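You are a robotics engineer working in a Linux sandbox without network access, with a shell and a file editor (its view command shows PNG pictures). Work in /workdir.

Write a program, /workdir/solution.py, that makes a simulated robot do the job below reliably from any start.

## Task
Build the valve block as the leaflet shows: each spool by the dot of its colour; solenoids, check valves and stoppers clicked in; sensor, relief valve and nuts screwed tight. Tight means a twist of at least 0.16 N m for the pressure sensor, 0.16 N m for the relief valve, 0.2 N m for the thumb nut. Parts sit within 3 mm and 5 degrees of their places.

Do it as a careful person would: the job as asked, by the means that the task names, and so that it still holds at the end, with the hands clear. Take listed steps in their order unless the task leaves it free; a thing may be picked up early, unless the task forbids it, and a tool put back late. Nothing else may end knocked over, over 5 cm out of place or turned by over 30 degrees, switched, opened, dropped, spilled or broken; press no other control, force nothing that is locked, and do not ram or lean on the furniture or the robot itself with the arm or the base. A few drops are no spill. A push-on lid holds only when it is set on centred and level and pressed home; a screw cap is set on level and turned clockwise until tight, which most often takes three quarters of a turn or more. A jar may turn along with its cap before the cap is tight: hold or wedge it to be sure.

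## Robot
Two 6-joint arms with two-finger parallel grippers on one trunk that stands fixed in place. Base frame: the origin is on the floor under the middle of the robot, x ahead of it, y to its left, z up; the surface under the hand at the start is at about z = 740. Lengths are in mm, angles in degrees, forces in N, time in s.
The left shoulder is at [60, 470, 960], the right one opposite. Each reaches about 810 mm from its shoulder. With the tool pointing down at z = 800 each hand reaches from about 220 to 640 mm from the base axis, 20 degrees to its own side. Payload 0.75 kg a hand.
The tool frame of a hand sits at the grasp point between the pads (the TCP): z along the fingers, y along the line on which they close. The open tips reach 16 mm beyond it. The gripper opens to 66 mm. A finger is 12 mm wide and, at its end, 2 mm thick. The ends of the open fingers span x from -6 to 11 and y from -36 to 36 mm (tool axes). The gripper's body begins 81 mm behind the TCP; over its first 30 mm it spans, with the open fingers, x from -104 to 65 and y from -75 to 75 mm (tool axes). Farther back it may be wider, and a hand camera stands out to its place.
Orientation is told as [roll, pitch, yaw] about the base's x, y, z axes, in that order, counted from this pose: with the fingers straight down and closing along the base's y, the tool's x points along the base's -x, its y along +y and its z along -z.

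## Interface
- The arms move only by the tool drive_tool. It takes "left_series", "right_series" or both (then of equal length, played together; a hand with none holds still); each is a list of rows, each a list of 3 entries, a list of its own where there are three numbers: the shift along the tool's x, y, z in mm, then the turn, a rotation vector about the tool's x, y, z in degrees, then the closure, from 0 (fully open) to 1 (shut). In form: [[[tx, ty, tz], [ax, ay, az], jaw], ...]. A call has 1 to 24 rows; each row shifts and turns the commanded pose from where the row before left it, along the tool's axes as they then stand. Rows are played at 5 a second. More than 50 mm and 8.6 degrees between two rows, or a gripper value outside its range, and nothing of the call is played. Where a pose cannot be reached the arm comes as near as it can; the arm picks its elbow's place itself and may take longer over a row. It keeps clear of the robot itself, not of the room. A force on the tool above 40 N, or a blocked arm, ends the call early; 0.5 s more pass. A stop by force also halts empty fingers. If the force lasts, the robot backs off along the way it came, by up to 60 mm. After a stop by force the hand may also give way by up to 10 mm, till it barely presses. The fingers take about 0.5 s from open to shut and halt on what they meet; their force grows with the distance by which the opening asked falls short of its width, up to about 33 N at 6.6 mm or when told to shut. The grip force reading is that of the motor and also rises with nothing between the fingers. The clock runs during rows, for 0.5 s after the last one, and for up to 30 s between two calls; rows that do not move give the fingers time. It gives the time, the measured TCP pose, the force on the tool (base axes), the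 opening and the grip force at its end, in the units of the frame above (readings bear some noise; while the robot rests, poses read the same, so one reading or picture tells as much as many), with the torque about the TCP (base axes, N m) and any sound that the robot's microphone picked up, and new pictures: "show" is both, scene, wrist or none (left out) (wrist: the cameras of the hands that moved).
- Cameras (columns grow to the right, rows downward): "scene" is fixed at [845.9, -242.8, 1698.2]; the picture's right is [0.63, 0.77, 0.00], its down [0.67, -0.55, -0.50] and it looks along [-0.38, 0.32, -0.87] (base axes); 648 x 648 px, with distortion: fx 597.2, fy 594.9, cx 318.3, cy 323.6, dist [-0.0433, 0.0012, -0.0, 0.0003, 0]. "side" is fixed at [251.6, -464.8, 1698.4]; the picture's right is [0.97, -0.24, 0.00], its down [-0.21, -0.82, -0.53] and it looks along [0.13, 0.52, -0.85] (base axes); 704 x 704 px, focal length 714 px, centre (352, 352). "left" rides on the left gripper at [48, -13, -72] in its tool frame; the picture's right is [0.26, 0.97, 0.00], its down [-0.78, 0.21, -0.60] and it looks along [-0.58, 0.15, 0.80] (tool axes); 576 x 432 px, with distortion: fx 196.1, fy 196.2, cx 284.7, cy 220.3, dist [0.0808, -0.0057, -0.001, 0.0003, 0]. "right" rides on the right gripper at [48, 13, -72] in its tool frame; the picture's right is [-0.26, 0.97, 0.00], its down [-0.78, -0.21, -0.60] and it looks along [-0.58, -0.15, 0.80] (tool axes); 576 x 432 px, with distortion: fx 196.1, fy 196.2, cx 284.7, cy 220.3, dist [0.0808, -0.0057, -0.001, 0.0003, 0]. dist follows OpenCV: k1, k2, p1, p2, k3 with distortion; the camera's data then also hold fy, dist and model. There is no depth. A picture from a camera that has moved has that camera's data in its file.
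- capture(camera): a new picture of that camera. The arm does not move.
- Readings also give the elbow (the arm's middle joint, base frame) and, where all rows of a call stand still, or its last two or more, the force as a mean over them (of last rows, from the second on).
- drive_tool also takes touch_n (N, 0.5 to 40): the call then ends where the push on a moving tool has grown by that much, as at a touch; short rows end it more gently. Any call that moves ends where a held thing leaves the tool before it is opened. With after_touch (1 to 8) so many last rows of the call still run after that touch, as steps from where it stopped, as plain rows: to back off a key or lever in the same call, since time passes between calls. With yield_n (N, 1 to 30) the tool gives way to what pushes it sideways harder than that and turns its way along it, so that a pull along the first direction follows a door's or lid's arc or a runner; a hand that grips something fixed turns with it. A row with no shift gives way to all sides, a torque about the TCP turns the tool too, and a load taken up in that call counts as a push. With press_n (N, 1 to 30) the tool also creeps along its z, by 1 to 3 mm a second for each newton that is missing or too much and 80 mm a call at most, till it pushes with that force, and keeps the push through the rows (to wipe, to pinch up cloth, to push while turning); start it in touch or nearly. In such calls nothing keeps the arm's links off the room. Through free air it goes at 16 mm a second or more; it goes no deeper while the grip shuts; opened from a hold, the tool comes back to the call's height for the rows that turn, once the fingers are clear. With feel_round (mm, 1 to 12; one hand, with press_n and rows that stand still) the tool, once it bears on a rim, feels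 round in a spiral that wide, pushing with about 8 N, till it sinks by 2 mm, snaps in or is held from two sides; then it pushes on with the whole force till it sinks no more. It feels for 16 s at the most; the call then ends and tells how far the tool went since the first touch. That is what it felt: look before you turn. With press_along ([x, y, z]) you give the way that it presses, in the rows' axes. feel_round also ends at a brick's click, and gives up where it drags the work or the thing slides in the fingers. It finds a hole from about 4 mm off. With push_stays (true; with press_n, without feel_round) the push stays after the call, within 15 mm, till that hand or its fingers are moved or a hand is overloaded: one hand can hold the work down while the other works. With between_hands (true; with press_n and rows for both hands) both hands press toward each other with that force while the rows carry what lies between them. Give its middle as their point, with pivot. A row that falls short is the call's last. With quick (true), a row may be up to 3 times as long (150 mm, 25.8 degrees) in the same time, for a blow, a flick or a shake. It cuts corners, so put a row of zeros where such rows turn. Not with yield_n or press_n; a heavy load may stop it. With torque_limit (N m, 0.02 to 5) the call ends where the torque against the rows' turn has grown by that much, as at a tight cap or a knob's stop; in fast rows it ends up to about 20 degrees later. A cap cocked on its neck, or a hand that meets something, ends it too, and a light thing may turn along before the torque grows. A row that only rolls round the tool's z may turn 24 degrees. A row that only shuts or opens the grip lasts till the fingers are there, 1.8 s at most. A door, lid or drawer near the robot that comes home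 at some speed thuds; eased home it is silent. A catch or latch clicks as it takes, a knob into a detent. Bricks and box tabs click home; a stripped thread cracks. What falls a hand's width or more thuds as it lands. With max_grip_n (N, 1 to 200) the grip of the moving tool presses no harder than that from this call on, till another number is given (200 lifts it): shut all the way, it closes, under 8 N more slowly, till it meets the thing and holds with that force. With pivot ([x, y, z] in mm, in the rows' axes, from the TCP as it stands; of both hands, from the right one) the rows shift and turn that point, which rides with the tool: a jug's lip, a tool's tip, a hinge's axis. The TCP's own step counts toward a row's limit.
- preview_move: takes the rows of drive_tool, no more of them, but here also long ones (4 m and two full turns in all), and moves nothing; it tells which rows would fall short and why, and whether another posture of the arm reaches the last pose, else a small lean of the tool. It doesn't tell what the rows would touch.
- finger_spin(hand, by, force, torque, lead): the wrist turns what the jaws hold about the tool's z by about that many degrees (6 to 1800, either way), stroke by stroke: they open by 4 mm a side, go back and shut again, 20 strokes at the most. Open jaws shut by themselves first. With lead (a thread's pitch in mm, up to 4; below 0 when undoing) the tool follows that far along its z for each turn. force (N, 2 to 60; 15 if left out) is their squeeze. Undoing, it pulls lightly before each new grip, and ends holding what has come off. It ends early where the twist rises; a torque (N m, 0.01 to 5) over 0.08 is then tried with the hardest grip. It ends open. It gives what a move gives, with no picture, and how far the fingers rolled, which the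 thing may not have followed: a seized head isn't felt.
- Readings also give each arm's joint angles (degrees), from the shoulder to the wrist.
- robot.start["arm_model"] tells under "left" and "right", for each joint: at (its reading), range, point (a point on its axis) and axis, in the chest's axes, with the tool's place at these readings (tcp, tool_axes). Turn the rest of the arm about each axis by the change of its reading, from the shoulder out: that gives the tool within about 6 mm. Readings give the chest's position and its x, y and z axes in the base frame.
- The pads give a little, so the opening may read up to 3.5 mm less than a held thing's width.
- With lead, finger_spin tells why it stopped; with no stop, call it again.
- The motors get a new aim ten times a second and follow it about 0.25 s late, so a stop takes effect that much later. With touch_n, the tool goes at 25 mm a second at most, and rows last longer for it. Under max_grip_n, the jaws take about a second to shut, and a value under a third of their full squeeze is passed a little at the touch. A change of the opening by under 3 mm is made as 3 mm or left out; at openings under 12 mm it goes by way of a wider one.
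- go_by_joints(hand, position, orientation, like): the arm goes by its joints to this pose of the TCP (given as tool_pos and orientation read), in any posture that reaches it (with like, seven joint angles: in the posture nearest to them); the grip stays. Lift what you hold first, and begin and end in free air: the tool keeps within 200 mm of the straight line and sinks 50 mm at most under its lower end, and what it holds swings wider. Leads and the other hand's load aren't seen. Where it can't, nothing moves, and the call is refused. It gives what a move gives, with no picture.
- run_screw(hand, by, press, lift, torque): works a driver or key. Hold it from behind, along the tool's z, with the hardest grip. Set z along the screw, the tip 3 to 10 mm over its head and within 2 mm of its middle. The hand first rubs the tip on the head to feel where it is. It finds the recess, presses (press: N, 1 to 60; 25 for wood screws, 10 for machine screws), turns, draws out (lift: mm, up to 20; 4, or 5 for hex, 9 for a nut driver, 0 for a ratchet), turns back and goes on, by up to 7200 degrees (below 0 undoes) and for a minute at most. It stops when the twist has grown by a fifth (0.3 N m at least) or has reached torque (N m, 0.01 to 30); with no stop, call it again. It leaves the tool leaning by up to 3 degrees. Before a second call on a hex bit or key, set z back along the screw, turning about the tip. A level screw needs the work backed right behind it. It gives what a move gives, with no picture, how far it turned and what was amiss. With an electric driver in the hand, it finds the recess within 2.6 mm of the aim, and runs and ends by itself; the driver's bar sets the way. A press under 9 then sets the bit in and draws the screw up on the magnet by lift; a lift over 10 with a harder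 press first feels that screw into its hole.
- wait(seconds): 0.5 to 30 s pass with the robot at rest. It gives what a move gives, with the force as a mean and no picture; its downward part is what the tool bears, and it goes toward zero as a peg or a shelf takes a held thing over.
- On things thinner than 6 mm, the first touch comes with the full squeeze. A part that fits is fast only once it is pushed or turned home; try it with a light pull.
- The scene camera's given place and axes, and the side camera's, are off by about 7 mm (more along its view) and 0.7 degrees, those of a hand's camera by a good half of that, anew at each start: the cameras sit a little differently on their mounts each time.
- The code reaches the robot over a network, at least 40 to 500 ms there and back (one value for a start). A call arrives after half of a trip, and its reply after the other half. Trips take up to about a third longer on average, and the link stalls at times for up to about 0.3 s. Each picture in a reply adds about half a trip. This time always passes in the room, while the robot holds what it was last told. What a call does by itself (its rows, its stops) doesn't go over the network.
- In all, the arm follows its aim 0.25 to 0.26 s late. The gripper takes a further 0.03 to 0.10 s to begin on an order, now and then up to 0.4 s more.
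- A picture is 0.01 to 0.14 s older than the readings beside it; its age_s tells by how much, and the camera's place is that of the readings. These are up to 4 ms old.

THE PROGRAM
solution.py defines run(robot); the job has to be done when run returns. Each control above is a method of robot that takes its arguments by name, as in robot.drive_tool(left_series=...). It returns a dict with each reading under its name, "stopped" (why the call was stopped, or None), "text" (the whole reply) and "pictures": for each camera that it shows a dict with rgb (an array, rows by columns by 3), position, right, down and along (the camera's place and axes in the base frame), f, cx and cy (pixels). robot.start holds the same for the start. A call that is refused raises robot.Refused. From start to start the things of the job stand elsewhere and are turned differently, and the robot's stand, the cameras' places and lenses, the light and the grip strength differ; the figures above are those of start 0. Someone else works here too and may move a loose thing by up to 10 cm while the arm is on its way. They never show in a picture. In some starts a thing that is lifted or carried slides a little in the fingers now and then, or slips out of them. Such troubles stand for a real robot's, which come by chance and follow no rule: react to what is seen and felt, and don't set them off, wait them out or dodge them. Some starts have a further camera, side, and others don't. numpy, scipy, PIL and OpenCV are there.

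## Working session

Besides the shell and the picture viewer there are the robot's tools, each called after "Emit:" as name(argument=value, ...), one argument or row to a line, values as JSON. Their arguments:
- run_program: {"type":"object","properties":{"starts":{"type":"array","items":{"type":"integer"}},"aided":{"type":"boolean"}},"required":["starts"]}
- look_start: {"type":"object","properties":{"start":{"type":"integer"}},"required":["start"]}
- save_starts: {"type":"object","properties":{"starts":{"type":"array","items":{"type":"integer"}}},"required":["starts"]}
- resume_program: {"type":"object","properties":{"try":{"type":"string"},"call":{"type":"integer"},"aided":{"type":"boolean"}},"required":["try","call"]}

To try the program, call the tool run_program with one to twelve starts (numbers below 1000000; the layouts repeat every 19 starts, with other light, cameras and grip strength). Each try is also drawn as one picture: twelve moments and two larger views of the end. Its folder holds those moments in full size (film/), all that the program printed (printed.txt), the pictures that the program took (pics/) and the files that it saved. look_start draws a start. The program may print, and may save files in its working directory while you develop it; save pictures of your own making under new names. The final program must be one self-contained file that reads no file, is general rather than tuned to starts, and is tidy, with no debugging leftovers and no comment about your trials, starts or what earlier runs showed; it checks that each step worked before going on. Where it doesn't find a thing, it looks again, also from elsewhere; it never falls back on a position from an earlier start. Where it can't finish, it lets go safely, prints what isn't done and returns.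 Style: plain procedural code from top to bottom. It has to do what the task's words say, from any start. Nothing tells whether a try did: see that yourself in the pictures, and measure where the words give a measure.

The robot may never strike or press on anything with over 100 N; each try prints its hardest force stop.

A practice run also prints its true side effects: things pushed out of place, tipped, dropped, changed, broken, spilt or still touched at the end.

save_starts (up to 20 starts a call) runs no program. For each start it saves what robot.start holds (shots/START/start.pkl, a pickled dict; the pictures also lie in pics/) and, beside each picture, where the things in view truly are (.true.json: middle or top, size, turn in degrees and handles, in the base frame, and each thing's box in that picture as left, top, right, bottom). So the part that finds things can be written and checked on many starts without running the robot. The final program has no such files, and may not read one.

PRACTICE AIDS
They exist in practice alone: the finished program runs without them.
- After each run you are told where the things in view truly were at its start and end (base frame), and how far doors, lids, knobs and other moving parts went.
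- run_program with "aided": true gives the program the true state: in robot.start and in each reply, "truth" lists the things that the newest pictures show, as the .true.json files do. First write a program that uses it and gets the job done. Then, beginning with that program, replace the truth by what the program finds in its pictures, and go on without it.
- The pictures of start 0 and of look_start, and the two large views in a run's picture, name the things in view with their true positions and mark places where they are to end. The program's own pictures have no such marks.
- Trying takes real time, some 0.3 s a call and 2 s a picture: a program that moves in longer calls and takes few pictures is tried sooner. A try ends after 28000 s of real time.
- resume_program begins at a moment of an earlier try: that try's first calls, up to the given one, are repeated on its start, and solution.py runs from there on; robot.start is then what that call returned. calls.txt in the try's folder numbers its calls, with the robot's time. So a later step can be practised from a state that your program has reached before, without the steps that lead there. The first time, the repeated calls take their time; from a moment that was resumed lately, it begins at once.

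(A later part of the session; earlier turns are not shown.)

```bash
cd /workdir && cat src/55_looking.py src/00_head.py
```

```text
# ---------------------------------------------------------------- looking with the hands

def park_posture(hand):
    return posture(hand, np.array([300.0, SIDE[hand] * 560, 1020]), tool_axes(0))


def park(hand):
    if np.abs(joints_now(hand) - park_posture(hand)).max() > 8:
        travel(hand, park_posture(hand), obstacles())


def take_turn(hand):
    """Gets the other arm out of the way."""
    for other in SIDE:
        if other != hand:
            park(other)


def hand_view(hand, reply):
    return make_view(reply["pictures"][hand], hand)


def view_from(hand, q, maps, opening=FULL_OPENING):
    take_turn(hand)
    ARM[hand]["jaw"] = closure(opening)
    return hand_view(hand, travel(hand, q, maps, 2, "wrist"))


def lofty_maps():
    """Maps for moving about while not all parts are known."""
    return np.maximum(obstacles(), np.float32(TABLE_Z + 105))


def look_postures(hand, target, maps, distances):
    """Postures in free air from which a hand's camera sees a place ahead of the open fingers, and where the camera is then."""
    yaw, pitch, distance = (a.ravel() for a in np.meshgrid(np.arange(-180, 180, 15.0), np.arange(-50, 51, 10.0), distances))
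    axes = np.concatenate([tool_axes(yaw, pitch)] + [tool_axes(yaw, pitch * 0.5) @ about(0, roll) for roll in (-25, 25)])
    eye = target - apply(axes, np.tile(distance, 3)[:, None] * (MOUNT_AXES[hand] @ unit([0, -0.5, 1])))
    q = posture(hand, eye - axes @ MOUNT_PLACE[hand], axes)
    good = np.nonzero((slack(hand, q) > 3) & (q[:, 4] > 20) & (eye[:, 2] - target[2] > 0.5 * np.tile(distance, 3)))[0]
    good = good[in_sight(STATE["heights"], target + UP * 4, eye[good])]
    if len(good):
        good = good[arm_clearance(hand, maps, q[good], finger_points(FULL_OPENING)[:, ::2]) >= MARGINS[-1]]
    return q[good], eye[good]


def find_block():
    """Looks for the block with every camera, before and after the arms make way. Gives the fixed cameras' views."""
    views = [make_view(picture, camera) for camera, picture in STATE["robot"].start["pictures"].items()]
    for hand in SIDE:
        set_order(hand)
        steer(hand, [park_posture(hand)])
    fixed = [make_view(call("capture", camera=camera)["pictures"][camera], camera) for camera in STATE["camera error"]]
    found = [find_fixture(view, "block") for view in views + fixed]
    for hand, side in SIDE.items():
        if max(score for score, _ in found) < 0.45:
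            for y in (280, 60):
                reply = steer(hand, [posture(hand, np.array([340.0, side * y, 1000]), tool_axes(0))], 2, show="wrist")
                found.append(find_fixture(hand_view(hand, reply), "block"))
            steer(hand, [park_posture(hand)])
    STATE["fixture"]["block"] = max(found, key=lambda option: option[0])[1]
    if any([sight(view, "block", 3) for view in fixed]):
        calibrate()
    STATE["heights"] = height_map()
    return fixed


def unlike_postures(hand, target, count):
    """Postures for looking at a place that differ as much as may be, the plainest first."""
    q = look_postures(hand, target, lofty_maps(), (200, 260))[0]
    q = q[(slack(hand, q) > 6) & (np.abs(q[:, 5]) < 130) & (np.abs(q[:, 3]) < 75)]
    chosen = [q[np.abs(q[:, 3:] - [0, 80, 0]).sum(1).argmin()]] if len(q) else []
    for _ in range(count - 1 if len(q) else 0):
        chosen.append(q[np.min([np.linalg.norm((q - other) * [1, 2, 1, 1, 1, 0.5], axis=1) for other in chosen], 0).argmax()])
    return chosen


def sight_fixtures(view, degrees):
    return any([sight(view, name, degrees) for name, pose in STATE["fixture"].items() if in_picture(view, project(view, pose[:3]), 20)])


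def calibrate_arm(hand, tray, views):
    """Learns an arm's errors from pictures of the block and of the tray on its side, which it adds to the views."""
    sightings = 0
    for name, count in (("block", 5), (tray, 2)):
        if name not in STATE["fixture"]:
            likely = on_fixture("block", FIXTURES[name]["likely"])
            STATE["fixture"][name] = max((find_fixture(view, name, likely) for view in views), key=lambda option: option[0])[1]
        options = unlike_postures(hand, STATE["fixture"][name][:3], count + 4)
        planned = options[:1] + sorted(options[1:count], key=lambda q: q[5])
        for k, q in enumerate(planned + options[count:]):
            if k < count or sightings < 4:
                views.append(view_from(hand, q, lofty_maps()))
                if sight_fixtures(views[-1], 10 if sightings < 1 else 5 if sightings < 4 else 3):
                    sightings += 1
                    calibrate()
        if sightings < 3:
            raise Trouble("the block could not be made out")
        ARM[hand]["calibrated"] = True
        for view in views:
            place_view(view)
    STATE["lens"][hand] = {name: views[-1][name] for name in ("rgb", "f", "centre", "dist", "hidden")}


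def bench_spots():
    """Places all over the bench where a part could be."""
    (low, high), block = STATE["bench"], STATE["fixture"]["block"]
    xs, ys = np.arange(STAND_FRONT + 20, block[0] + 290, 40), np.arange(block[1] - 560, block[1] + 561, 40)
    spots = np.stack(np.meshgrid(xs, ys, [0.0]), -1).reshape(-1, 3)
    spots[:, 2] = height_at(STATE["heights"], spots) + 12
    return spots[(spots[:, 2] < block[2] + 14) & (spots[:, :2] > low).all(1) & (spots[:, :2] < high).all(1)]


def shows(hand, p, axes, spots):
    """How well a hand's camera shows some spots from each of many poses, from 0 to 0.6."""
    lens, way = STATE["lens"][hand], (spots - p[:, None]).astype(np.float32)
    uv, distance = pixels(lens, way @ axes.astype(np.float32)), np.linalg.norm(way, axis=2)
    good = in_picture(lens, uv, 15) & ~unseen(lens, uv) & (way[..., 2] < -0.5 * distance)
    for rise in (12, 26, 42):
        passed = spots + way * (rise / np.minimum(way[..., 2:], -1))
        good &= passed[..., 2] > height_at(STATE["heights"], passed)
    return 0.6 * good * np.clip((480 - distance) / 220, 0, 1)


def sweep(spots, count, least, views=()):
    """Takes up to so many pictures, till each spot is shown from two sides or little more is to be gained."""
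    maps, options, chosen, need = lofty_maps(), {}, {hand: [] for hand in SIDE}, np.ones(len(spots))
    for view in views:
        if view["camera"] in SIDE:
            need *= 1 - shows(view["camera"], view["p"][None], view["axes"][None], spots)[0]
    for hand, side in SIDE.items():
        x, y, yaw, pitch = STATE["random"].uniform([220, -150, -180, -30], [680, 720, 180, 25], (1500, 4)).T
        q = posture(hand, np.column_stack([x, y * side, 0 * x + TABLE_Z + 165]), tool_axes(yaw, pitch))
        q = q[(slack(hand, q) > 5) & (np.abs(q[:, 5]) < 110)]
        q = q[arm_clearance(hand, maps, q, finger_points(FULL_OPENING)[:, ::2]) >= MARGINS[-1]]
        options[hand] = q, shows(hand, *camera_pose(hand, q - ARM[hand]["error"][:6], ARM[hand]["error"]), spots)
    for _ in range(count):
        gain, k, hand = max((gains.max(), gains.argmax(), hand) for hand in SIDE for gains in [options[hand][1] @ need ** 2])
        if gain > least:
            chosen[hand].append(options[hand][0][k])
            need *= 1 - options[hand][1][k]
    fresh = []
    for hand in sorted(SIDE, key=lambda hand: -np.abs(joints_now(hand) - park_posture(hand)).max()):
        for _ in range(len(chosen[hand])):
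            nearest = np.argmin([np.abs(q - joints_now(hand)).max() for q in chosen[hand]])
            fresh.append(view_from(hand, chosen[hand].pop(nearest), maps))
    return fresh


def dot_colour(views, y):
    place, redness = on_fixture("block", [DOT_X, y, 0]), 0.0
    for view in best_views(views, place, 5):
        red, _, blue = sample(view["rgb"], project(view, place + ring(6) * 2)).mean(0) * STATE["gain"][view["camera"]]
        redness += (red - blue) / (red + blue + 1)
    return "red" if redness > 0 else "blue"


def survey():
    """Calibrates the arms and finds the fixtures, the dots' colours and the parts."""
    views = find_block()
    for hand, tray in (("left", "short tray"), ("right", "long tray")):
        calibrate_arm(hand, tray, views)
    balance_colours(views)
    find_bench(views)
    fresh = sweep(bench_spots(), 14, 2.0, views)
    for view in fresh + [view for view in views if view["camera"] not in SIDE]:
        sight_fixtures(view, 1 if view["camera"] in SIDE else 3)
    calibrate()
    views = [view for view in views + fresh if any(seen["camera"] == view["camera"] for seen in STATE["sightings"])]
    for view in views:
        place_view(view)
    balance_colours(views)
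    find_bench(views)
    STATE["dots"] = {y: dot_colour(views, y) + " spool" for y in BORE_Y}
    STATE["counts"].update({kind: list(STATE["dots"].values()).count(kind) for kind in ("red spool", "blue spool")})
    add_parts(views, ["strap"])
    for strap in STATE["loose"]:
        if strap["p"][2] > TABLE_Z + 12:
            STATE["rest"] = np.append(strap["p"] - UP * STRAP_THICKNESS / 2, STATE["fixture"]["block"][3])
            STATE["heights"] = height_map()
    for view in views:
        view.pop("evidence", None)
    add_parts(views, COUNTS)


# ---------------------------------------------------------------- keeping track of the parts

def loose_part(kind, p, axis, share=0.6):
    return {"kind": kind, "p": p, "axis": axis, "share": share, "sure": False}


def of_kind(parts, kind):
    return [part for part in parts if part["kind"] == kind]


def but(parts, *left_out):
    return [part for part in parts if not any(part is other for other in left_out)]


def still_to_fit(kind):
    return STATE["counts"][kind] - len(of_kind(STATE["fitted"], kind))


def seats_of(kind):
    return of_kind(STATE["seats"], kind)


def empty(seats):
    return but(seats, *[part["seat"] for part in STATE["fitted"]])


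def lacking(kind):
    return len(of_kind(STATE["loose"], kind)) < still_to_fit(kind)


def is_loose(part):
    return any(other is part for other in STATE["loose"])


def forget(part):
    STATE["loose"] = but(STATE["loose"], part)
    STATE["last seen"][part["kind"]] = part["p"]


def hollowness(part, views):
    """From -1 to 1: how clearly the views show a stopper's upper end dark and hollow and its lower end solid."""
    total, weights, circle = 0.0, 0.3, ring(12)[:, :2] @ np.array(square_to(part["axis"]))
    for view in views:
        facing = unit(view["p"] - part["p"]) @ part["axis"]
        end = part["p"] + part["axis"] * np.sign(facing) * half_length(part["kind"])
        uv = project(view, end + np.array([2.5 * circle, 6.5 * circle]))
        middle, rim = sample(view["rgb"], uv)[..., 0] + 10.0
        free = view["free"].take(pixel_index(view, uv[0])).all()
        weight = np.clip(abs(facing) * 3 - 0.8, 0, 1) * free * view["f"][0] / np.linalg.norm(view["p"] - end)
        total += weight * np.sign(facing) * np.clip(np.log(np.percentile(rim, 70) / np.median(middle)) * 4 - 1, -1, 1)
        weights += weight
    return total / weights


def measure(part, views, others):
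    """A part fitted anew to some views; a squat one is tried in all the ways in which it can rest."""
    kind, views = part["kind"], [free_pixels(view, others) for view in views]
    axes = [part["axis"]] + ([UP, -UP] + list(ring(6)) if kind in ("nut", "stopper") else [])
    options = [climb(kind, part["p"][None], axis[None], views, (2, 1.5, 1, 0.5)) for axis in axes]
    if kind == "stopper":
        options = [refine(option, views) for option in options]
        options += [rated({**option, "axis": -option["axis"]}, views) for option in options]
        new = max(options, key=lambda option: option["share"] * option["seen"] + 0.1 * hollowness(option, views)
                  + 0.025 * option["axis"] @ (part["axis"] + UP) - 0.5 * oddness(kind, option["p"][None], option["axis"][None])[0])
    else:
        new = refine(max(options, key=lambda option: option["merit"]), views)
    if abs(new["axis"][2]) > 0.985:
        new["axis"] = UP * np.sign(new["axis"][2])
    return {**new, "views": views}


def add_parts(views, kinds, doubtful=(), centre=np.zeros(3), reach=np.inf):
    """Adds to the loose parts what some views show near a place. Of a kind that has too many, the least sure go."""
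    loose, whole = STATE["loose"], np.isinf(reach)
    wanted = {kind: 0 for kind in COUNTS}
    wanted.update({kind: still_to_fit(kind) - sum(whole or part["sure"] for part in of_kind(loose, kind)) for kind in kinds})
    found = find_parts(views, loose + STATE["fitted"], wanted, doubtful, centre, reach)
    for part in found:
        new = measure(part, part["views"], but(loose + STATE["fitted"] + found, part))
        if new["seen"] > 0.25 and new["share"] > (0.2 if lacking(new["kind"]) else 0.55):
            STATE["loose"] = STATE["loose"] + [loose_part(new["kind"], new["p"], new["axis"], new["share"])]
    for kind in kinds:
        ranked = sorted(of_kind(STATE["loose"], kind),
                        key=lambda part: -part["share"] - part["sure"] - (np.linalg.norm(part["p"] - centre) < reach))
        STATE["loose"] = but(STATE["loose"], *ranked[still_to_fit(kind):])


def review(views, target):
    """Brings a loose part and its neighbours up to date from close views. The part is forgotten unless they show it."""
    doubtful, dropped, centre, reach = [], [], target["p"], 75.0
    for part in sorted(STATE["loose"], key=lambda part: np.linalg.norm(part["p"] - centre)):
        near = best_views(views, part["p"], 4)
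        if part is not target and (np.linalg.norm(part["p"][:2] - centre[:2]) > reach or not near):
            continue
        new = measure(part, near, but(STATE["loose"] + STATE["fitted"], part)) if near else {"seen": 0.0}
        if new["seen"] > 0.25 and new["share"] > 0.4:
            if len(near) > 1 or part is target:
                part.update(p=new["p"], axis=new["axis"], share=new["share"], sure=True)
        elif new["seen"] > 0.25 or part is target:
            forget(part)
            dropped.append(part)
            doubtful += [new] * int(new["seen"] > 0.25)
    known = list(STATE["loose"])
    add_parts(views, COUNTS, doubtful, centre, reach + 90 * bool(dropped))
    for new in but(STATE["loose"], *known):
        for old in of_kind(dropped, new["kind"]):
            if np.linalg.norm(old["p"] - new["p"]) < 15 and is_loose(new) and not is_loose(old):
                old.update(new, sure=old is target or len(best_views(views, new["p"], 2)) > 1)
                STATE["loose"] = but(STATE["loose"], new) + [old]


def look_from_aside(hand, part, eyes, next_q):
    """A picture of a part that adds the most to those from some places."""
    q, eye = look_postures(hand, part["p"], obstacles(part), (150, 190, 240))
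    if not len(q):
        return []
    toward = eye - part["p"]
    alike = sum(np.maximum(50 - angle_between(toward, other - part["p"]), 0) for other in eyes)
    askew = np.abs(np.abs(angle_between(toward, part["axis"]) - 90) - 45 * (part["kind"] == "stopper"))
    cost = alike + np.linalg.norm(toward, axis=1) / 4 + np.abs(q - next_q).max(1) / 6 + askew / 3
    return [view_from(hand, q[(cost + STATE["random"].random(len(q)) * 6).argmin()], obstacles())]


def inspect(part):
    """Looks at a part from two sides with the hand that comes closer."""
    views = []
    for hand in sorted(list(SIDE) * 3, key=lambda hand: np.linalg.norm(STATE["shoulder"][hand] - part["p"])):
        if len(best_views(views, part["p"], 2)) < 2:
            views += look_from_aside(hand, part, [view["p"] for view in views], joints_now(hand))
    review(views, part)
    STATE["looks"] = views if is_loose(part) else []


def search(kind):
    """Looks for a missing part round the place where it was last, also in the holes there, and then all over the bench."""
    spots, last = bench_spots(), STATE["last seen"].pop(kind, None)
    STATE["looks"] = []
    if last is not None:
        views = sweep(spots[np.linalg.norm(spots[:, :2] - last[:2], axis=1) < 150], 5, 0.7)
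        for seat in empty(seats_of(kind)) if FITS[kind][1] < -20 else ():
            near = [free_pixels(view, STATE["loose"] + STATE["fitted"]) for view in best_views(views, seat["p"] + UP * 20, 4)]
            if len(near) > 1 and lacking(kind) and min(rated(seat, [view])["share"] for view in near) > 0.3:
                STATE["fitted"].append({**seat, "seat": seat, "done": True})
        add_parts(views, COUNTS, (), last, 220)
    if lacking(kind) and STATE["searches"] < 8:
        STATE["searches"] += 1
        views, unsure = sweep(spots, 20, 1.5), [part for part in STATE["loose"] if not part["sure"] and part["kind"] != "strap"]
        STATE["loose"] = but(STATE["loose"], *unsure)
        add_parts(views, COUNTS)
        for part in unsure:
            if lacking(part["kind"]) and not any(overlap(part, other) for other in STATE["loose"]):
                STATE["loose"] = STATE["loose"] + [part]
"""Builds the valve block."""
from itertools import product

import cv2
import numpy as np
from scipy import ndimage
from scipy.spatial.transform import Rotation

cv2.setNumThreads(1)

# ---------------------------------------------------------------- the robot

UP = np.array([0.0, 0.0, 1.0])
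SIDE = {"left": 1, "right": -1}
UPPER_ARM = np.array([59.55, 0.0, 300.0])
FOREARM = 300.0
FULL_STRETCH = 605.36  # from the shoulder to the wrist
HAND_LENGTH = 200.0
FLANGE = np.array([[0.0, 0, 1], [0, 1, 0], [-1, 0, 0]])
TOOL_DOWN = np.diag([-1.0, 1, -1])
JOINT_LOW = np.array([-100.0, -70, 16, -125, 8, -168])
JOINT_HIGH = np.array([100.0, 69.3, 165, 125, 122, 168])
# Degrees by which each joint sags for each metre of lever of the elbow, the wrist and the hand, and by which friction holds it back.
SAG = np.array([[0, 0, 0], [0.97, 2.01, 1.0], [0, 2.09, 0.15], [0, 0, 2.5], [0, 0, 1.75], [0, 0, 0]])
FRICTION = np.array([0.32, 0.15, 0.41, 0.18, 0.15, 0.29])
SAG_FRICTION = np.array([0, 0.48, 0, 0, 0, 0])
COMPLIANCE = np.array([0.29, 0.27, 0.29, 0.57, 0.57, 2.5])  # degrees per N m
STAND_FRONT, STAND_TOP, SHOULDER_RADIUS = 180.0, 850.0, 122.0
FARTHEST = 790.0  # from a shoulder to a part that may still be got at
GRIP_POINT = np.array([3.0, 0.0, 9.0])
FINGERTIP = np.array([3.75, 0.0, 16.0])
FULL_OPENING = 66.0
MOUNT_PLACE = {"left": np.array([48.4, -12.9, -71.8]), "right": np.array([48.4, 12.9, -72.2])}
MOUNT_AXES = {hand: np.array([[0.2562 * s, -0.7759, -0.5766], [0.9666, 0.2053 * s, 0.1532 * s], [0.0, -0.5965, 0.8026]])
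              for hand, s in SIDE.items()}
RAIL_IN_PICTURE = 0.86  # below this share of its height, a hand's picture shows the gripper's rail
# A finger's cross sections along the tool's z: z, least x, greatest x, thickness.
FINGER = np.array([[-75, -30, 28, 28], [-50, -28, 28, 26], [-25, -17.5, 20.5, 20], [0, -7, 13, 9], [16, -1, 8.5, 2]], float)
# Boxes of the gripper's body in the tool frame; the second is the camera of the right hand.
BODY = (((-24, -75, -111), (24, 75, -81)), ((36, -4, -111), (65, 30, -81)), ((-104, -20, -142), (-30, 20, -95)),
        ((-36, -36, -235), (36, 36, -111)))

# ---------------------------------------------------------------- the fixtures

TABLE_Z = 740.0
BENCH_LOW, BENCH_HIGH = np.array([-228.0, -700.0]), np.array([480.0, 700.0])  # the most that the bench reaches from the block
BORE_X, DOT_X, PORT_X = 22.0, 2.0, -28.0
BORE_Y = (66.0, 22.0, -22.0, -66.0)
STUD_Y = (96.0, -96.0)
# Round marks on the top face of each fixture: x, y and radius, from the middle of that face.
FIXTURES = {
    "block": {"top": 57.0, "half": (48.0, 110.0), "marks": np.array(
        [(DOT_X, y, 4.9) for y in BORE_Y] + [(BORE_X, y, 11.95) for y in BORE_Y]
        + [(PORT_X, y, r) for y, r in ((90, 9.6), (54, 6.1), (18, 8.75), (-18, 8.75), (-54, 6.1), (-90, 7.45))])},
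    "long tray": {"top": 17.0, "likely": (45, -280, 0), "half": (58.0, 120.0), "marks": np.array(
        [(-32, y, r) for y, r in ((100, 9.5), (50, 6.1), (0, 6.4), (-50, 8.4), (-100, 8.3))] + [(30, 90, 9.4)], float)},
    "short tray": {"top": 17.0, "likely": (45, 275, 0), "half": (58.0, 110.0), "marks": np.array(
        [(-30, y, 8.35) for y in (87, 29, -29, -87)] + [(30, y, 11.6) for y in (87, 29, -29, -87)], float)},
}
PLATE_HALF, PLATE_TOP = (60.5, 140.5), 12.0
CLAMP = ((122, -30, (8.0, 11.0), "black"), (113, -38, (21.0, 4.0), "steel"))  # at each end of the block: y, top, half sizes
STUD_SHOULDER, STUD_HEIGHT = 39.5, 62.0
LEAFLET_HALF, LEAFLET_LEAN, LEAFLET_HEIGHT, LEAFLET_DEPTH = 211.0, 152.0, 264.0, 190.0

# ---------------------------------------------------------------- the parts

# Colours after white balance: middle and spread of log(R/G) and of log(B/G), range of the log brightness.
MAT_RGB = np.array([88.0, 112.0, 104.0])
MIRRORED_MAT = 72.0  # the brightness of the mat in a glossy black face
COLOURS = {
    "mat": (-0.22, 0.045, -0.07, 0.035, 3.9, 5.2), "tray": (0.02, 0.04, -0.07, 0.045, 3.9, 5.6),
    "steel": (-0.04, 0.07, -0.01, 0.04, 4.1, 5.7), "black": (-0.01, 0.06, 0.0, 0.045, 2.5, 4.4),
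    "blue": (-0.42, 0.14, 0.6, 0.16, 4.2, 5.6), "red": (0.9, 0.25, 0.04, 0.08, 4.25, 5.5),
    "plum": (0.8, 0.25, 0.04, 0.08, 4.0, 5.2), "orange": (0.55, 0.09, -0.6, 0.17, 4.7, 5.6),
    "brass": (0.11, 0.11, -0.6, 0.25, 4.25, 5.6), "yellow": (0.14, 0.07, -1.0, 0.3, 4.5, 5.6),
    "hole": (0.6, 0.5, -0.3, 0.35, 2.5, 4.1), "dark plum": (1.05, 0.3, 0.04, 0.08, 3.0, 4.2),
}
CLASSES = tuple(COLOURS)
# Each part is a stack of cylinders from its lower end up: (height of the cylinder's top, radius, colour).
# The holes are the radii of the openings in its lower and upper end.
SPOOL = ((9, 8, "steel"), (16, 4.5, "steel"), (26, 8, "steel"), (34, 4.5, "steel"))
SHAPES = {
    "red spool": {"stack": SPOOL + ((48, 6.5, "red"),), "holes": (0, 0)},
    "blue spool": {"stack": SPOOL + ((48, 6.5, "blue"),), "holes": (0, 0)},
    "solenoid": {"stack": ((7, 11.5, "brass"), (12, 14, "brass"), (49, 14, "black"), (64, 8, "orange")), "holes": (7, 0)},
    "strap": {"stack": ((216, 15, "blue"),), "holes": (0, 0)},
    "nut": {"stack": ((9, 8.5, "brass"), (12, 11, "brass"), (26, 13, "brass")), "holes": (4.5, 4.5)},
    "strainer": {"stack": ((2.5, 8, "brass"), (21, 7.5, "steel"), (25, 9, "yellow"), (47, 4.5, "yellow")), "holes": (0, 0)},
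    "sensor": {"stack": ((8, 8, "steel"), (17, 12.5, "steel"), (26, 11.5, "steel"), (47, 12, "black"), (54, 6.5, "black")),
               "holes": (5, 0)},
    "relief valve": {"stack": ((20, 6, "steel"), (29, 10, "brass"), (41, 7, "brass"), (58, 13.5, "blue")), "holes": (0, 0)},
    "check valve": {"stack": ((18, 5.2, "steel"), (30, 8.3, "brass")), "holes": (0, 0)},
    "stopper": {"stack": ((9.5, 7.8, "plum"), (11.3, 10.4, "plum"), (22, 7.5, "plum")), "holes": (0, 5.6)},
}
STRAP_THICKNESS = 8.0
STRAP_HOLES = [(y, 8.8) for y in BORE_Y] + [(y, 4.7) for y in STUD_Y]
COUNTS = {"red spool": 2, "blue spool": 2, "solenoid": 4, "strap": 1, "nut": 2, "strainer": 1, "sensor": 1,
          "relief valve": 1, "check valve": 2, "stopper": 2}
# Where a part is gripped: its depth along the tool's z, then the heights over its lower end, the usual one first.
GRIPS = {"red spool": (9.5, 41.5, 21, 6), "blue spool": (9.5, 41.5, 21, 6), "solenoid": (5, 38, 20, 58),
         "strap": (9, 108, 84, 132, 46, 170), "nut": (7, 20, 15), "strainer": (9, 40, 14), "sensor": (6, 39, 18),
         "relief valve": (6, 50, 25, 10), "check valve": (9.5, 26, 20, 8), "stopper": (11, 18.5, 5)}
# How a part goes in, by the height of its lower end over the block's top:
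# where it meets its hole, where it is let go, and where it ends.
FITS = {"red spool": (-9, -28, -37), "blue spool": (-9, -28, -37), "solenoid": (11, -9, -9), "strap": (62, 41, 40),
        "nut": (62, 57, 47.5), "strainer": (0, -24, -36.5), "sensor": (10, -3, -8), "relief valve": (0, -15.5, -20),
        "check valve": (0, -18, -18), "stopper": (0, -10, -10)}
# The height of a second edge on which a part may catch.
INNER_EDGES = {"solenoid": 0, "strap": 55, "strainer": -15, "sensor": 0}
CLICKING = ("solenoid", "check valve", "stopper")
# The degrees by which a threaded part is turned, and the height at which its thread takes.
THREADS = {"nut": (2130, 55), "sensor": (1080, -3.5), "relief valve": (1060, -15.5)}
TIGHTENING_TORQUE = 0.27

ARM = {}
STATE = {}
```

```bash
cd /workdir && cat src/60_handling.py src/70_main.py
```

```text
# ---------------------------------------------------------------- taking up and putting down

def height_over(hand, p):
    return pose_now(hand)[0][2] - p[2]


def grasp_pose(move):
    """The grasp of a move with the tool pose for it, from where the part is now thought to be."""
    part = move["part"]
    held, axis = loosened(grasp(part["kind"], move["grasp"]), part["axis"], move["slip"])
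    return (held,) + tool_for(held, part["p"], axis, move["line"])


def pick_cost(move, wider=0.0):
    (held, p, axes), part = grasp_pose(move), move["part"]
    return tool_cost(move["hand"], p[None], axes[None], HOVER, held["opening"][None] + wider, obstacles(part), floor_under(part["p"]))[0]


def look_before(move):
    """Goes over the part of a move and measures it and its neighbours. Tells whether the move still holds."""
    hand, part = move["hand"], move["part"]
    (held, p, axes), cost, before = grasp_pose(move), pick_cost(move), dict(part)
    hover = postures(hand, p + way_in(axes) * HOVER, axes)
    set_order(hand)
    eye = camera_pose(hand, hover - ARM[hand]["error"][:6], ARM[hand]["error"])[0]
    views = [view for view in best_views(STATE["looks"], part["p"], 3)
             if np.linalg.norm(view["p"] - part["p"]) < 260 and angle_between(view["p"] - part["p"], eye - part["p"]) > 30][:1]
    views = views or look_from_aside(hand, part, [eye], hover)
    roomy = arm_clearance(hand, obstacles(), hover[None], finger_points(FULL_OPENING))[0] >= 8
    opening = FULL_OPENING if roomy else held["opening"]
    views.append(view_from(hand, hover, obstacles(), opening))
    if len(best_views(views, part["p"], 2)) < 2:
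        views += look_from_aside(hand, part, [view["p"] for view in views], hover)
        ARM[hand]["jaw"] = closure(opening)
        travel(hand, hover, obstacles())
    review(views, part)
    STATE["looks"] = views if is_loose(part) else []
    moved, swung = np.linalg.norm(part["p"] - before["p"]), angle_between(part["axis"], before["axis"])
    if moved < 2 and swung < 110 / half_length(part["kind"]) and pick_cost(move) >= cost + 2.5:
        part.update(p=before["p"], axis=before["axis"])
    return is_loose(part) and moved < 20 and swung < 12 and pick_cost(move) < cost + 2.5


def sink(hand, p, axes, way):
    """Goes the last bit down to a tool pose. Gives the height at which the tool stays over it."""
    above = max(height_over(hand, p), 1.0) / way[2]
    steer(hand, postures(hand, p + way * np.outer([0.7, 0.4, 0.2, 0.07, 0], above), axes))
    extra = 0.0
    for _ in range(2):
        if height_over(hand, p) > 0.8 and ARM[hand]["force"][2] < 8:
            extra += min(height_over(hand, p), 2.5)
            steer(hand, postures(hand, (p - UP * extra)[None], axes))
    return height_over(hand, p)


def withdraw(hand, height=HOVER, **options):
    """Lifts the tool clear of what lies between the fingers."""
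    p, axes = pose_now(hand)
    path = posture(hand, p + way_in(axes) * np.outer([0.05, 0.12, 0.25, 0.45, 0.7, 1], height), axes)
    path = path[~np.isnan(path).any(1)]
    return steer(hand, path if len(path) else [joints_now(hand) - [0, 5, 0, 0, 0, 0]], **options)


def still_held(hand):
    held = ARM[hand]["held"]
    if not max(min(held["grip"], held["width"] - 1) - 3.5, 2.5) < ARM[hand]["width"] < held["grip"] + 3.5:
        raise Trouble("the %s slipped in the fingers" % held["kind"])


def lift(hand, height=HOVER):
    """Lifts the held part, and lets go of it if it is stuck."""
    held, (p, axes) = ARM[hand]["held"], pose_now(hand)
    if withdraw(hand, height)["stopped"] and height_over(hand, p) < 10:
        STATE["loose"] = STATE["loose"] + [loose_part(held["kind"], p + axes @ held["p"], axes @ held["axis"])]
        let_go(hand)
        raise Trouble("the %s did not come up" % held["kind"])


def take_up(move):
    """Grips the part of a move and lifts it."""
    hand, part = move["hand"], move["part"]
    (held, p, axes), cost = grasp_pose(move), pick_cost(move)
    opening = held["opening"] + max(wider for wider in (0, 3, 6, 10) if pick_cost(move, wider) <= cost + 0.9)
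    ARM[hand]["jaw"], STATE["looks"] = closure(opening), []
    part.update(sure=False, failed=part.get("failed", 0) + blame(hand, held))
    home_in(hand, p + way_in(axes) * 17, axes, GRIP_POINT, 1.8, way_in(axes))
    short = sink(hand, p, axes, way_in(axes))
    if short > np.clip(13 - held["depth"], 3.5, 5.5):
        withdraw(hand)
        raise Trouble("the fingers did not get down beside the " + part["kind"])
    if short > 1.5 and ARM[hand]["force"][2] > 5:
        relax(hand)
    p, axes = pose_now(hand)
    set_opening(hand, 0, 3)
    p = p + UP * height_over(hand, p)
    thickest = max(held["width"], 2 * stack(part["kind"])[2].max() - 1.5)
    if not max(held["width"] - 7, 3) < ARM[hand]["width"] < thickest + 3:
        set_opening(hand, max(opening, ARM[hand]["width"] + 7), 2)
        withdraw(hand)
        raise Trouble("the fingers missed the " + part["kind"])
    if not any(move["slip"]) and not held["axis"][1]:
        held.update(p=axes.T @ (part["p"] - p) * [1, 0, 1], axis=unit(axes.T @ part["axis"] * [1, 0, 1]))
    ARM[hand]["held"] = {**held, "p": held["p"] * [1, 0, 1], "grip": ARM[hand]["width"], "origin": part, "line": move["line"]}
    STATE["loose"] = but(STATE["loose"], part)
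    lift(hand)
    still_held(hand)


def let_go(hand, **options):
    """Opens the fingers as far as there is room for them and takes them away."""
    width = max(ARM[hand]["held"]["width"], ARM[hand]["width"])
    relax(hand)
    set_opening(hand, width + 7.5, 2)
    if width + 2 < ARM[hand]["width"] < width + 5.5:
        set_opening(hand, ARM[hand]["width"] - 1, 2)
    ARM[hand]["held"] = None
    return withdraw(hand, **options)


def lower(hand, p, axes, goal, push=0.0, step=3.0):
    """Leads the tool straight down to a height over p, with a push that grows on the way. Gives the height reached."""
    height = max(height_over(hand, p), goal)
    count = max(int((height - goal) / step) + 1, 3 if push else 1)
    share = np.arange(1, count + 1) / count
    steer(hand, postures(hand, p + np.outer(height + share * (goal - height), UP), axes), push=push * share)
    return height_over(hand, p)


def put_down(hand, end, line):
    """Sets the held part down on the bench. If it has swung up in the fingers, the tool goes on till it touches."""
    p, axes = tool_for(ARM[hand]["held"], end["p"], end["axis"], line)
    travel(hand, postures(hand, p + UP * HOVER, axes), obstacles(), 1, "wrist")
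    steer(hand, postures(hand, p + np.outer([30, 18, 11, 7], UP), axes))
    if ARM[hand]["width"] < 2.5:
        raise Trouble("the %s fell out of the fingers" % end["kind"])
    room = (p + finger_points(ARM[hand]["width"]) @ axes.T)[..., 2].min() - floor_under(end["p"])
    for depth in [3, 5.5] + list(np.arange(10, room - 1, 4)):
        if lower(hand, p, axes, -depth) > 1.5 - depth:
            break
    STATE["loose"] = STATE["loose"] + [loose_part(end["kind"], end["p"], end["axis"])]
    let_go(hand)


def clear_hands():
    """Sets down what a hand still holds, or notes where it has lost it. Failing that, a part goes back to where it lay."""
    for hand, arm in ARM.items():
        held, (p, axes) = arm["held"], pose_now(hand)
        if held is None:
            continue
        part = {"kind": held["kind"], "p": p + axes @ held["p"], "axis": axes @ held["axis"]}
        if arm["width"] < 2.5:
            arm["held"], STATE["last seen"][held["kind"]] = None, part["p"]
            withdraw(hand)
            continue
        held["tries"] = held.get("tries", int(np.linalg.norm(part["p"] - held["origin"]["p"]) < HOVER + 15)) + 1
        move = plan_move(part, seats_of(held["kind"]), 1, False, hand) if held["tries"] % 2 else {"cost": np.inf}
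        put_down(hand, *((move["end"], move["end line"]) if np.isfinite(move["cost"]) else (held["origin"], held["line"])))


def push_aside(move):
    """Takes up the part of a move and pushes another one along the bench with it."""
    hand, pushed = move["hand"], move["pushed"]
    take_up(move)
    path, axes = tool_for(ARM[hand]["held"], move["path"], move["end axis"], move["end line"])
    travel(hand, postures(hand, path[0] + UP * HOVER, axes), obstacles())
    still_held(hand)
    home_in(hand, path[0] + UP * 12, axes, GRIP_POINT, 2.0)
    if sink(hand, path[0], axes, UP) < 4:
        steer(hand, postures(hand, np.linspace(*path, int(np.linalg.norm(path[1] - path[0]) / 4) + 2), axes))
        pushed["p"] = pushed["p"] + move["shift"]
    pushed.update(sure=False, failed=0, pushed=True)
    withdraw(hand)


# ---------------------------------------------------------------- fitting

def feel_for_hole(hand, p, axes):
    """Lets the arm feel round for a hole. Gives the place p, shifted to where it found one."""
    relax(hand)
    if not play(hand, [], 3, press_n=10, feel_round=4, press_along=(axes.T @ -UP).tolist())["stopped"]:
        set_order(hand)
    return np.append(pose_now(hand)[0][:2], p[2])


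def gets_past(hand, p, axes, depth):
    """Lowers the held part, with a light push if need be. Tells whether it gets down to a height over p, or clicks."""
    began = STATE["time"]
    return any(lower(hand, p, axes, depth - 1, push) < depth + 2 or STATE["click"] > began for push in (0, 5))


def find_hole(hand, kind, p, axes):
    """Comes down on a hole, and then on places round it, till the held part enters. Gives that place, or None."""
    held, (meets, release, _) = ARM[hand]["held"], FITS[kind]
    tip = held["p"] - held["axis"] * half_length(kind) * (kind != "strap")
    for k in [0] + list(range(14)):
        place = p + about(2, 137.5 * k)[0] * 1.15 * np.sqrt(k)
        home_in(hand, place + UP * (meets + 5), axes, tip, 0.9)
        if height_over(hand, p) > max(meets, 0) + 12 or ARM[hand]["width"] < 2.5:
            break
        if gets_past(hand, place, axes, max(meets - 5, release)):
            return place
    return None


def push_till_click(hand, kind, p, axes, began):
    """Pushes the held part home. Tells whether it clicked, or else stands so deep in its hole that it may be let go."""
    release = FITS[kind][1]
    for push in (8, 16, 21, 25):
        if STATE["click"] <= began and ARM[hand]["width"] > 2.5:
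            if lower(hand, p, axes, max(release - 2, height_over(hand, p) - (14 if push < 10 else 4)), push, 4) > -3.5:
                break
    return STATE["click"] > began or height_over(hand, p) < 0.6 * release


def lead_in(hand, kind, p, axes):
    """Leads the held part from over its hole down to where it is let go. Tells whether it got far enough."""
    release, began = FITS[kind][1], STATE["time"]
    p = find_hole(hand, kind, p, axes)
    if p is None:
        return False
    if kind in INNER_EDGES and STATE["click"] <= began:
        depth = max(INNER_EDGES[kind] - 5, release)
        if not gets_past(hand, p, axes, depth):
            p = feel_for_hole(hand, p, axes)
            if height_over(hand, p) > depth + 2.5 and STATE["click"] <= began:
                return False
    if kind in CLICKING:
        return push_till_click(hand, kind, p, axes, began)
    for push in (0, 4, 8):
        if height_over(hand, p) > release + 1.5:
            lower(hand, p, axes, max(release - 0.5, height_over(hand, p) - 14), push, 5)
    if height_over(hand, p) > release + 4:
        p = feel_for_hole(hand, p, axes)
    if height_over(hand, p) < release - 3:
        lower(hand, p, axes, release)
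    return height_over(hand, p) < release + 4


def held_by_hole(hand):
    """Tries the held part gently to both sides. Tells whether its hole stops it, and leaves it in the middle."""
    relax(hand)
    p, axes = pose_now(hand)
    side, ends = unit(axes[:, 1] * [1, 1, 0]), []
    for shifts in ([2, 4, 6], [0, -3, -6]):
        steer(hand, postures(hand, p + np.outer(shifts, side), axes))
        ends.append((pose_now(hand)[0] - p) @ side)
    steer(hand, postures(hand, p[None] + side * np.mean(ends), axes))
    return ends[0] - ends[1] < 6


def check_seated(hand, part, view):
    """Makes sure that a part is seen in its seat, in the view at hand or else in one more from aside."""
    for _ in range(2):
        rating = rated(part, [free_pixels(view, STATE["loose"])])
        if rating["share"] > -0.2 and rating["seen"] > 0.04:
            return
        view = (look_from_aside(hand, part, [view["p"]], joints_now(hand)) + [view])[0]
    if rated(part, [free_pixels(view, STATE["loose"])])["share"] < -0.2:
        take_back(part)


def put_in(hand, seat, line):
    """Brings the held part over its seat and leads it in."""
    held, kind, hover = ARM[hand]["held"], seat["kind"], max(FITS[seat["kind"]][0], 0) + 26
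    p, axes = tool_for(held, raised_to(seat, 0), seat["axis"], line)
    travel(hand, postures(hand, p + UP * hover, axes), obstacles(), 1, "wrist")
    still_held(hand)
    began = STATE["time"]
    entered = lead_in(hand, kind, p, axes) and ARM[hand]["width"] > 2.5
    if not (entered and (STATE["click"] > began or held_by_hole(hand))):
        STATE["failed"][kind] = STATE["failed"].get(kind, 0) + blame(hand, held)
        relax(hand)
        lift(hand, max(hover - height_over(hand, p), 15))
        raise Trouble("the %s did not go in" % kind)
    clicked = STATE["click"] > began
    part = {**seat, "seat": seat, "done": clicked if kind in CLICKING else kind not in THREADS, "turned": 0.0, "attempts": 0}
    part["p"] = raised_to(seat, THREADS[kind][1]) if kind in THREADS else seat["p"]
    STATE["fitted"].append(part)
    view = hand_view(hand, let_go(hand, rest=1, show="wrist"))
    if kind not in CLICKING:
        check_seated(hand, part, view)


def take_back(part):
    """Counts a part as loose again and finds out where it is."""
    loose = loose_part(part["kind"], part["p"], part["axis"])
    STATE["fitted"], STATE["loose"] = but(STATE["fitted"], part), STATE["loose"] + [loose]
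    inspect(loose)
    raise Trouble("the %s is not in its seat" % part["kind"])


def press_home(part):
    """Pushes a part down with the shut fingertips till it clicks."""
    kind, began = part["kind"], STATE["time"]
    yaw, pitch = (a.ravel() for a in np.meshgrid(np.arange(-180, 180, 15.0), np.arange(-30, 31, 5.0)))
    axes = np.concatenate([tool_axes(yaw, pitch), tool_axes(yaw) @ about(0, pitch)])
    p, maps = part["p"] + UP * half_length(kind) - axes @ FINGERTIP, obstacles(part)
    costs = np.array([tool_cost(hand, p, axes, HOVER, 0 * p[:, 0], maps, TABLE_Z) for hand in SIDE])
    side, k = np.unravel_index((costs + STATE["random"].random(costs.shape) * part["attempts"]).argmin(), costs.shape)
    hand, p, axes = list(SIDE)[side], p[k], axes[k]
    part["attempts"] += 1
    take_turn(hand)
    ARM[hand]["jaw"] = 1.0
    travel(hand, postures(hand, p + UP * HOVER, axes), obstacles())
    home_in(hand, p + UP * (4 - FITS[kind][2]), axes, FINGERTIP, 1.2)
    for push in (5, 16, 24, 30, 36):
        if STATE["click"] <= began and height_over(hand, p) > -4:
            lower(hand, p, axes, max(-1, height_over(hand, p) - (24 if push < 10 else 5)), push, 4)
    gone = height_over(hand, p) <= -4
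    relax(hand)
    withdraw(hand)
    part["done"] = STATE["click"] > began
    if not part["done"] and (gone or part["attempts"] > 1):
        take_back(part)


def turning_grasp(part):
    """The hand, grasp and cross lines, in clockwise order, for the longest easy stroke round an upright part."""
    kind, maps, best = part["kind"], obstacles(part), (np.inf,)
    table, lines = grasps(kind), ring(48)[::-1]
    for index in np.nonzero(table["usual"] & (table["axis"][:, 2] < -0.75) & (table["cost"] == 0))[0]:
        held = grasp(kind, index)
        held["p"] = held["p"] - [3.5, 0, 0]
        p, axes = tool_for(held, part["seat"]["p"] - UP * 1.2, UP, lines)
        for hand in SIDE:
            costs = tool_cost(hand, p, axes, 33, np.full(len(p), held["width"] + 7.5), maps, STATE["fixture"]["block"][2])
            q = posture(hand, p, axes)
            for count in (37, 31, 25, 22, 19, 16, 13, 10, 7):
                runs = (np.arange(len(p))[:, None] + np.arange(count)) % len(p)
                smooth = np.nan_to_num(np.abs(np.diff(q[runs], axis=1)), nan=99).max((1, 2)) < 25
                total = np.where(smooth, costs[runs].max(1) + 75 / count + abs(held["axis"][0]) * 12, np.inf)
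                total += STATE["random"].random(len(total)) * 5 * part["attempts"]
                if total.min() < best[0]:
                    best = (total.min(), hand, held, lines[runs[total.argmin()]])
    if not np.isfinite(best[0]):
        raise Trouble("no hand can turn the " + kind)
    return best[1:]


def screw_tight(part):
    """Turns a part clockwise, stroke by stroke, till it has run down its thread and the twist stops two fresh strokes at once."""
    kind, (hand, held, lines) = part["kind"], turning_grasp(part)
    (whole, takes), stroke, opening, stops = THREADS[kind], 7.5 * (len(lines) - 1), held["width"] + 7.5, 0
    p, axes = tool_for(held, part["p"], UP, lines[0])
    part["attempts"] += 1
    take_turn(hand)
    ARM[hand]["jaw"] = closure(opening)
    travel(hand, postures(hand, p + UP * HOVER, axes), obstacles())
    home_in(hand, p + UP * 20, axes, GRIP_POINT, 1.0)
    sink(hand, p, axes, UP)
    for _ in range(int(1.7 * whole / stroke) + 5):
        part["p"] = raised_to(part["seat"], np.interp(part["turned"] + stroke / 2, [0, whole], [takes, FITS[kind][2]]))
        path = postures(hand, *tool_for(held, part["p"] - UP * 1.2, UP, lines))
        quick = bool(part["turned"] + stroke + 90 < whole and not stops)
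        ARM[hand]["jaw"] = 1.0
        reply = steer(hand, path[3::3] if quick else path[1:], pause=1, quick=quick, torque_limit=TIGHTENING_TORQUE)
        gripped, reached = ARM[hand]["width"] > held["width"] - 6, np.abs(path - joints_now(hand)).max(1).argmin()
        part["turned"] += 7.5 * reached * gripped
        stops = stops + 1 if "torque" in str(reply["stopped"]) and reached < 8 else 0
        ARM[hand]["jaw"] = closure(opening)
        if stops == 2 or not gripped:
            break
        steer(hand, path[:reached + 1:3][::-1], pause=1, quick=True)
    set_opening(hand, opening, 2)
    view = hand_view(hand, withdraw(hand, rest=1, show="wrist"))
    if not gripped:
        take_back(part)
    if stops < 2 or part["turned"] < 0.94 * whole and part["attempts"] < 4:
        check_seated(hand, part, view)
        raise Trouble("the %s does not get tight" % kind)
    part.update(p=part["seat"]["p"], done=True)
    print("The %s is tight after %.0f degrees." % (kind, part["turned"]))


# ---------------------------------------------------------------- the job

def leaflet_steps():
    """The seats in the order of the leaflet, in groups of one kind."""
    steps = [[seat(kind, BORE_X, y) for y in BORE_Y if STATE["dots"][y] == kind] for kind in ("red spool", "blue spool")]
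    steps += [[seat("solenoid", BORE_X, y) for y in BORE_Y], [seat("strap", BORE_X, 0)], [seat("nut", BORE_X, y) for y in STUD_Y]]
    steps += [[seat(kind, PORT_X, y) for y in ys] for kind, ys in (
        ("strainer", [90]), ("sensor", [90]), ("relief valve", [-90]), ("check valve", [54, -54]), ("stopper", [18, -18]))]
    return [seats for seats in steps if seats]


def carry_out(move):
    if look_before(move):
        take_up(move)
        (put_in if move["to seat"] else put_down)(move["hand"], move["end"], move["end line"])


def catch_up():
    """Empties the hands and finds out where the parts are that were pushed or lost."""
    clear_hands()
    for part in STATE["loose"]:
        if part.pop("pushed", False) and is_loose(part):
            inspect(part)
    for kind in COUNTS:
        if lacking(kind) and (kind in STATE["last seen"] or not STATE["searches"]):
            search(kind)


def off_block(part):
    """How far a part lies beside the block; below zero on top of it."""
    block = STATE["fixture"]["block"]
    return (np.abs((part["p"] - block[:3]) @ about(2, block[3]))[:2] - FIXTURES["block"]["half"]).max()


def make_room(part):
    """For a part that can't be taken up: moves a neighbour out of the way, or else the part itself."""
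    if not part["sure"]:
        return inspect(part)
    cost = pick_costs(part, obstacles(part), 3)[0].min()
    for other in sorted(but(STATE["loose"], part), key=lambda other: np.linalg.norm(other["p"] - part["p"]))[:4]:
        if pick_costs(part, obstacles(part, other), 3)[0].min() < cost - 1:
            move = plan_move(other, seats_of(other["kind"]), 3, False)
            if np.isfinite(move["cost"]):
                return carry_out(move)
    move = plan_push(part)
    if not np.isfinite(move["cost"]):
        part["sure"] = False
        raise Trouble("the %s can't be got at" % part["kind"])
    if look_before(move):
        push_aside(move)


def set_aside(part):
    """Does the next thing that brings a part to a free place on the mat."""
    part["set aside"] = part.get("set aside", 0) + 1
    move = plan_move(part, seats_of(part["kind"]), 3, False)
    if np.isfinite(move["cost"]):
        carry_out(move)
    else:
        make_room(part)


def shut_in(part, steps):
    """Whether the parts that are fitted before a part would make it hard to take up."""
    upto = [seats[0]["kind"] for seats in steps].index(part["kind"])
    if part["p"][0] < STATE["fixture"]["block"][0] + 30 and off_block(part) > 70 or "spool" in part["kind"]:
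        return False
    later = obstacles(part, further=[seat for seats in steps[:upto + 1] for seat in seats])
    if pick_costs(part, later, 1)[0].min() < 8:
        return False
    now, cost = pick_costs(part, obstacles(part), 3)[0].min(), pick_costs(part, later, 3)[0].min()
    return cost >= max(8, now + 2)


def fetch_early(steps):
    """Brings the parts that the growing assembly would shut in to a free place."""
    passed = []
    for _ in range(80):
        try:
            catch_up()
            parts = but(STATE["loose"], *passed)
            if not parts:
                return
            part = min(parts, key=lambda part: part.get("set aside", 0) // 3)
            if part.get("set aside", 0) < 14 and shut_in(part, steps):
                set_aside(part)
            else:
                passed.append(part)
        except Trouble as trouble:
            print("Trying again:", trouble)


def advance(seats):
    """Does the next thing that brings a part nearer to one of some empty seats. What lies on the block goes first."""
    kind = seats[0]["kind"]
    strays = [part for part in STATE["loose"] if off_block(part) < 0 and part.get("set aside", 0) < 6]
    parts = of_kind(STATE["loose"], kind)
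    if strays:
        return set_aside(strays[0])
    if not parts:
        return search(kind)
    move = best_move(parts, seats)
    if np.isfinite(move["cost"]):
        carry_out(move)
    else:
        make_room(min(parts, key=lambda part: part["sure"]))


def do_step(seats):
    """Fills some seats, with a limited number of attempts. Tells whether that worked."""
    for _ in range(16 + 8 * len(seats)):
        try:
            catch_up()
            begun = [part for part in STATE["fitted"] if not part["done"]]
            if begun:
                (screw_tight if begun[0]["kind"] in THREADS else press_home)(begun[0])
            elif empty(seats):
                advance(empty(seats))
            else:
                return True
        except Trouble as trouble:
            print("Trying again:", trouble)
    return False


def finish():
    """Sets down what is still held and takes the hands away."""
    for _ in range(4):
        try:
            clear_hands()
            for hand in SIDE:
                park(hand)
            return
        except Trouble as trouble:
            print("Trying again:", trouble)


def run(robot):
    begin(robot)
    try:
        survey()
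    except Trouble as trouble:
        print("Nothing is fitted:", trouble)
        return
    steps = leaflet_steps()
    STATE["seats"] = sum(steps, [])
    fetch_early(steps)
    for seats in steps:
        if not do_step(seats):
            break
    finish()
    left = but(STATE["seats"], *[part["seat"] for part in STATE["fitted"] if part["done"]])
    print("Not done: " + ", ".join(seat["kind"] for seat in left) if left else "The valve block is built.")
```

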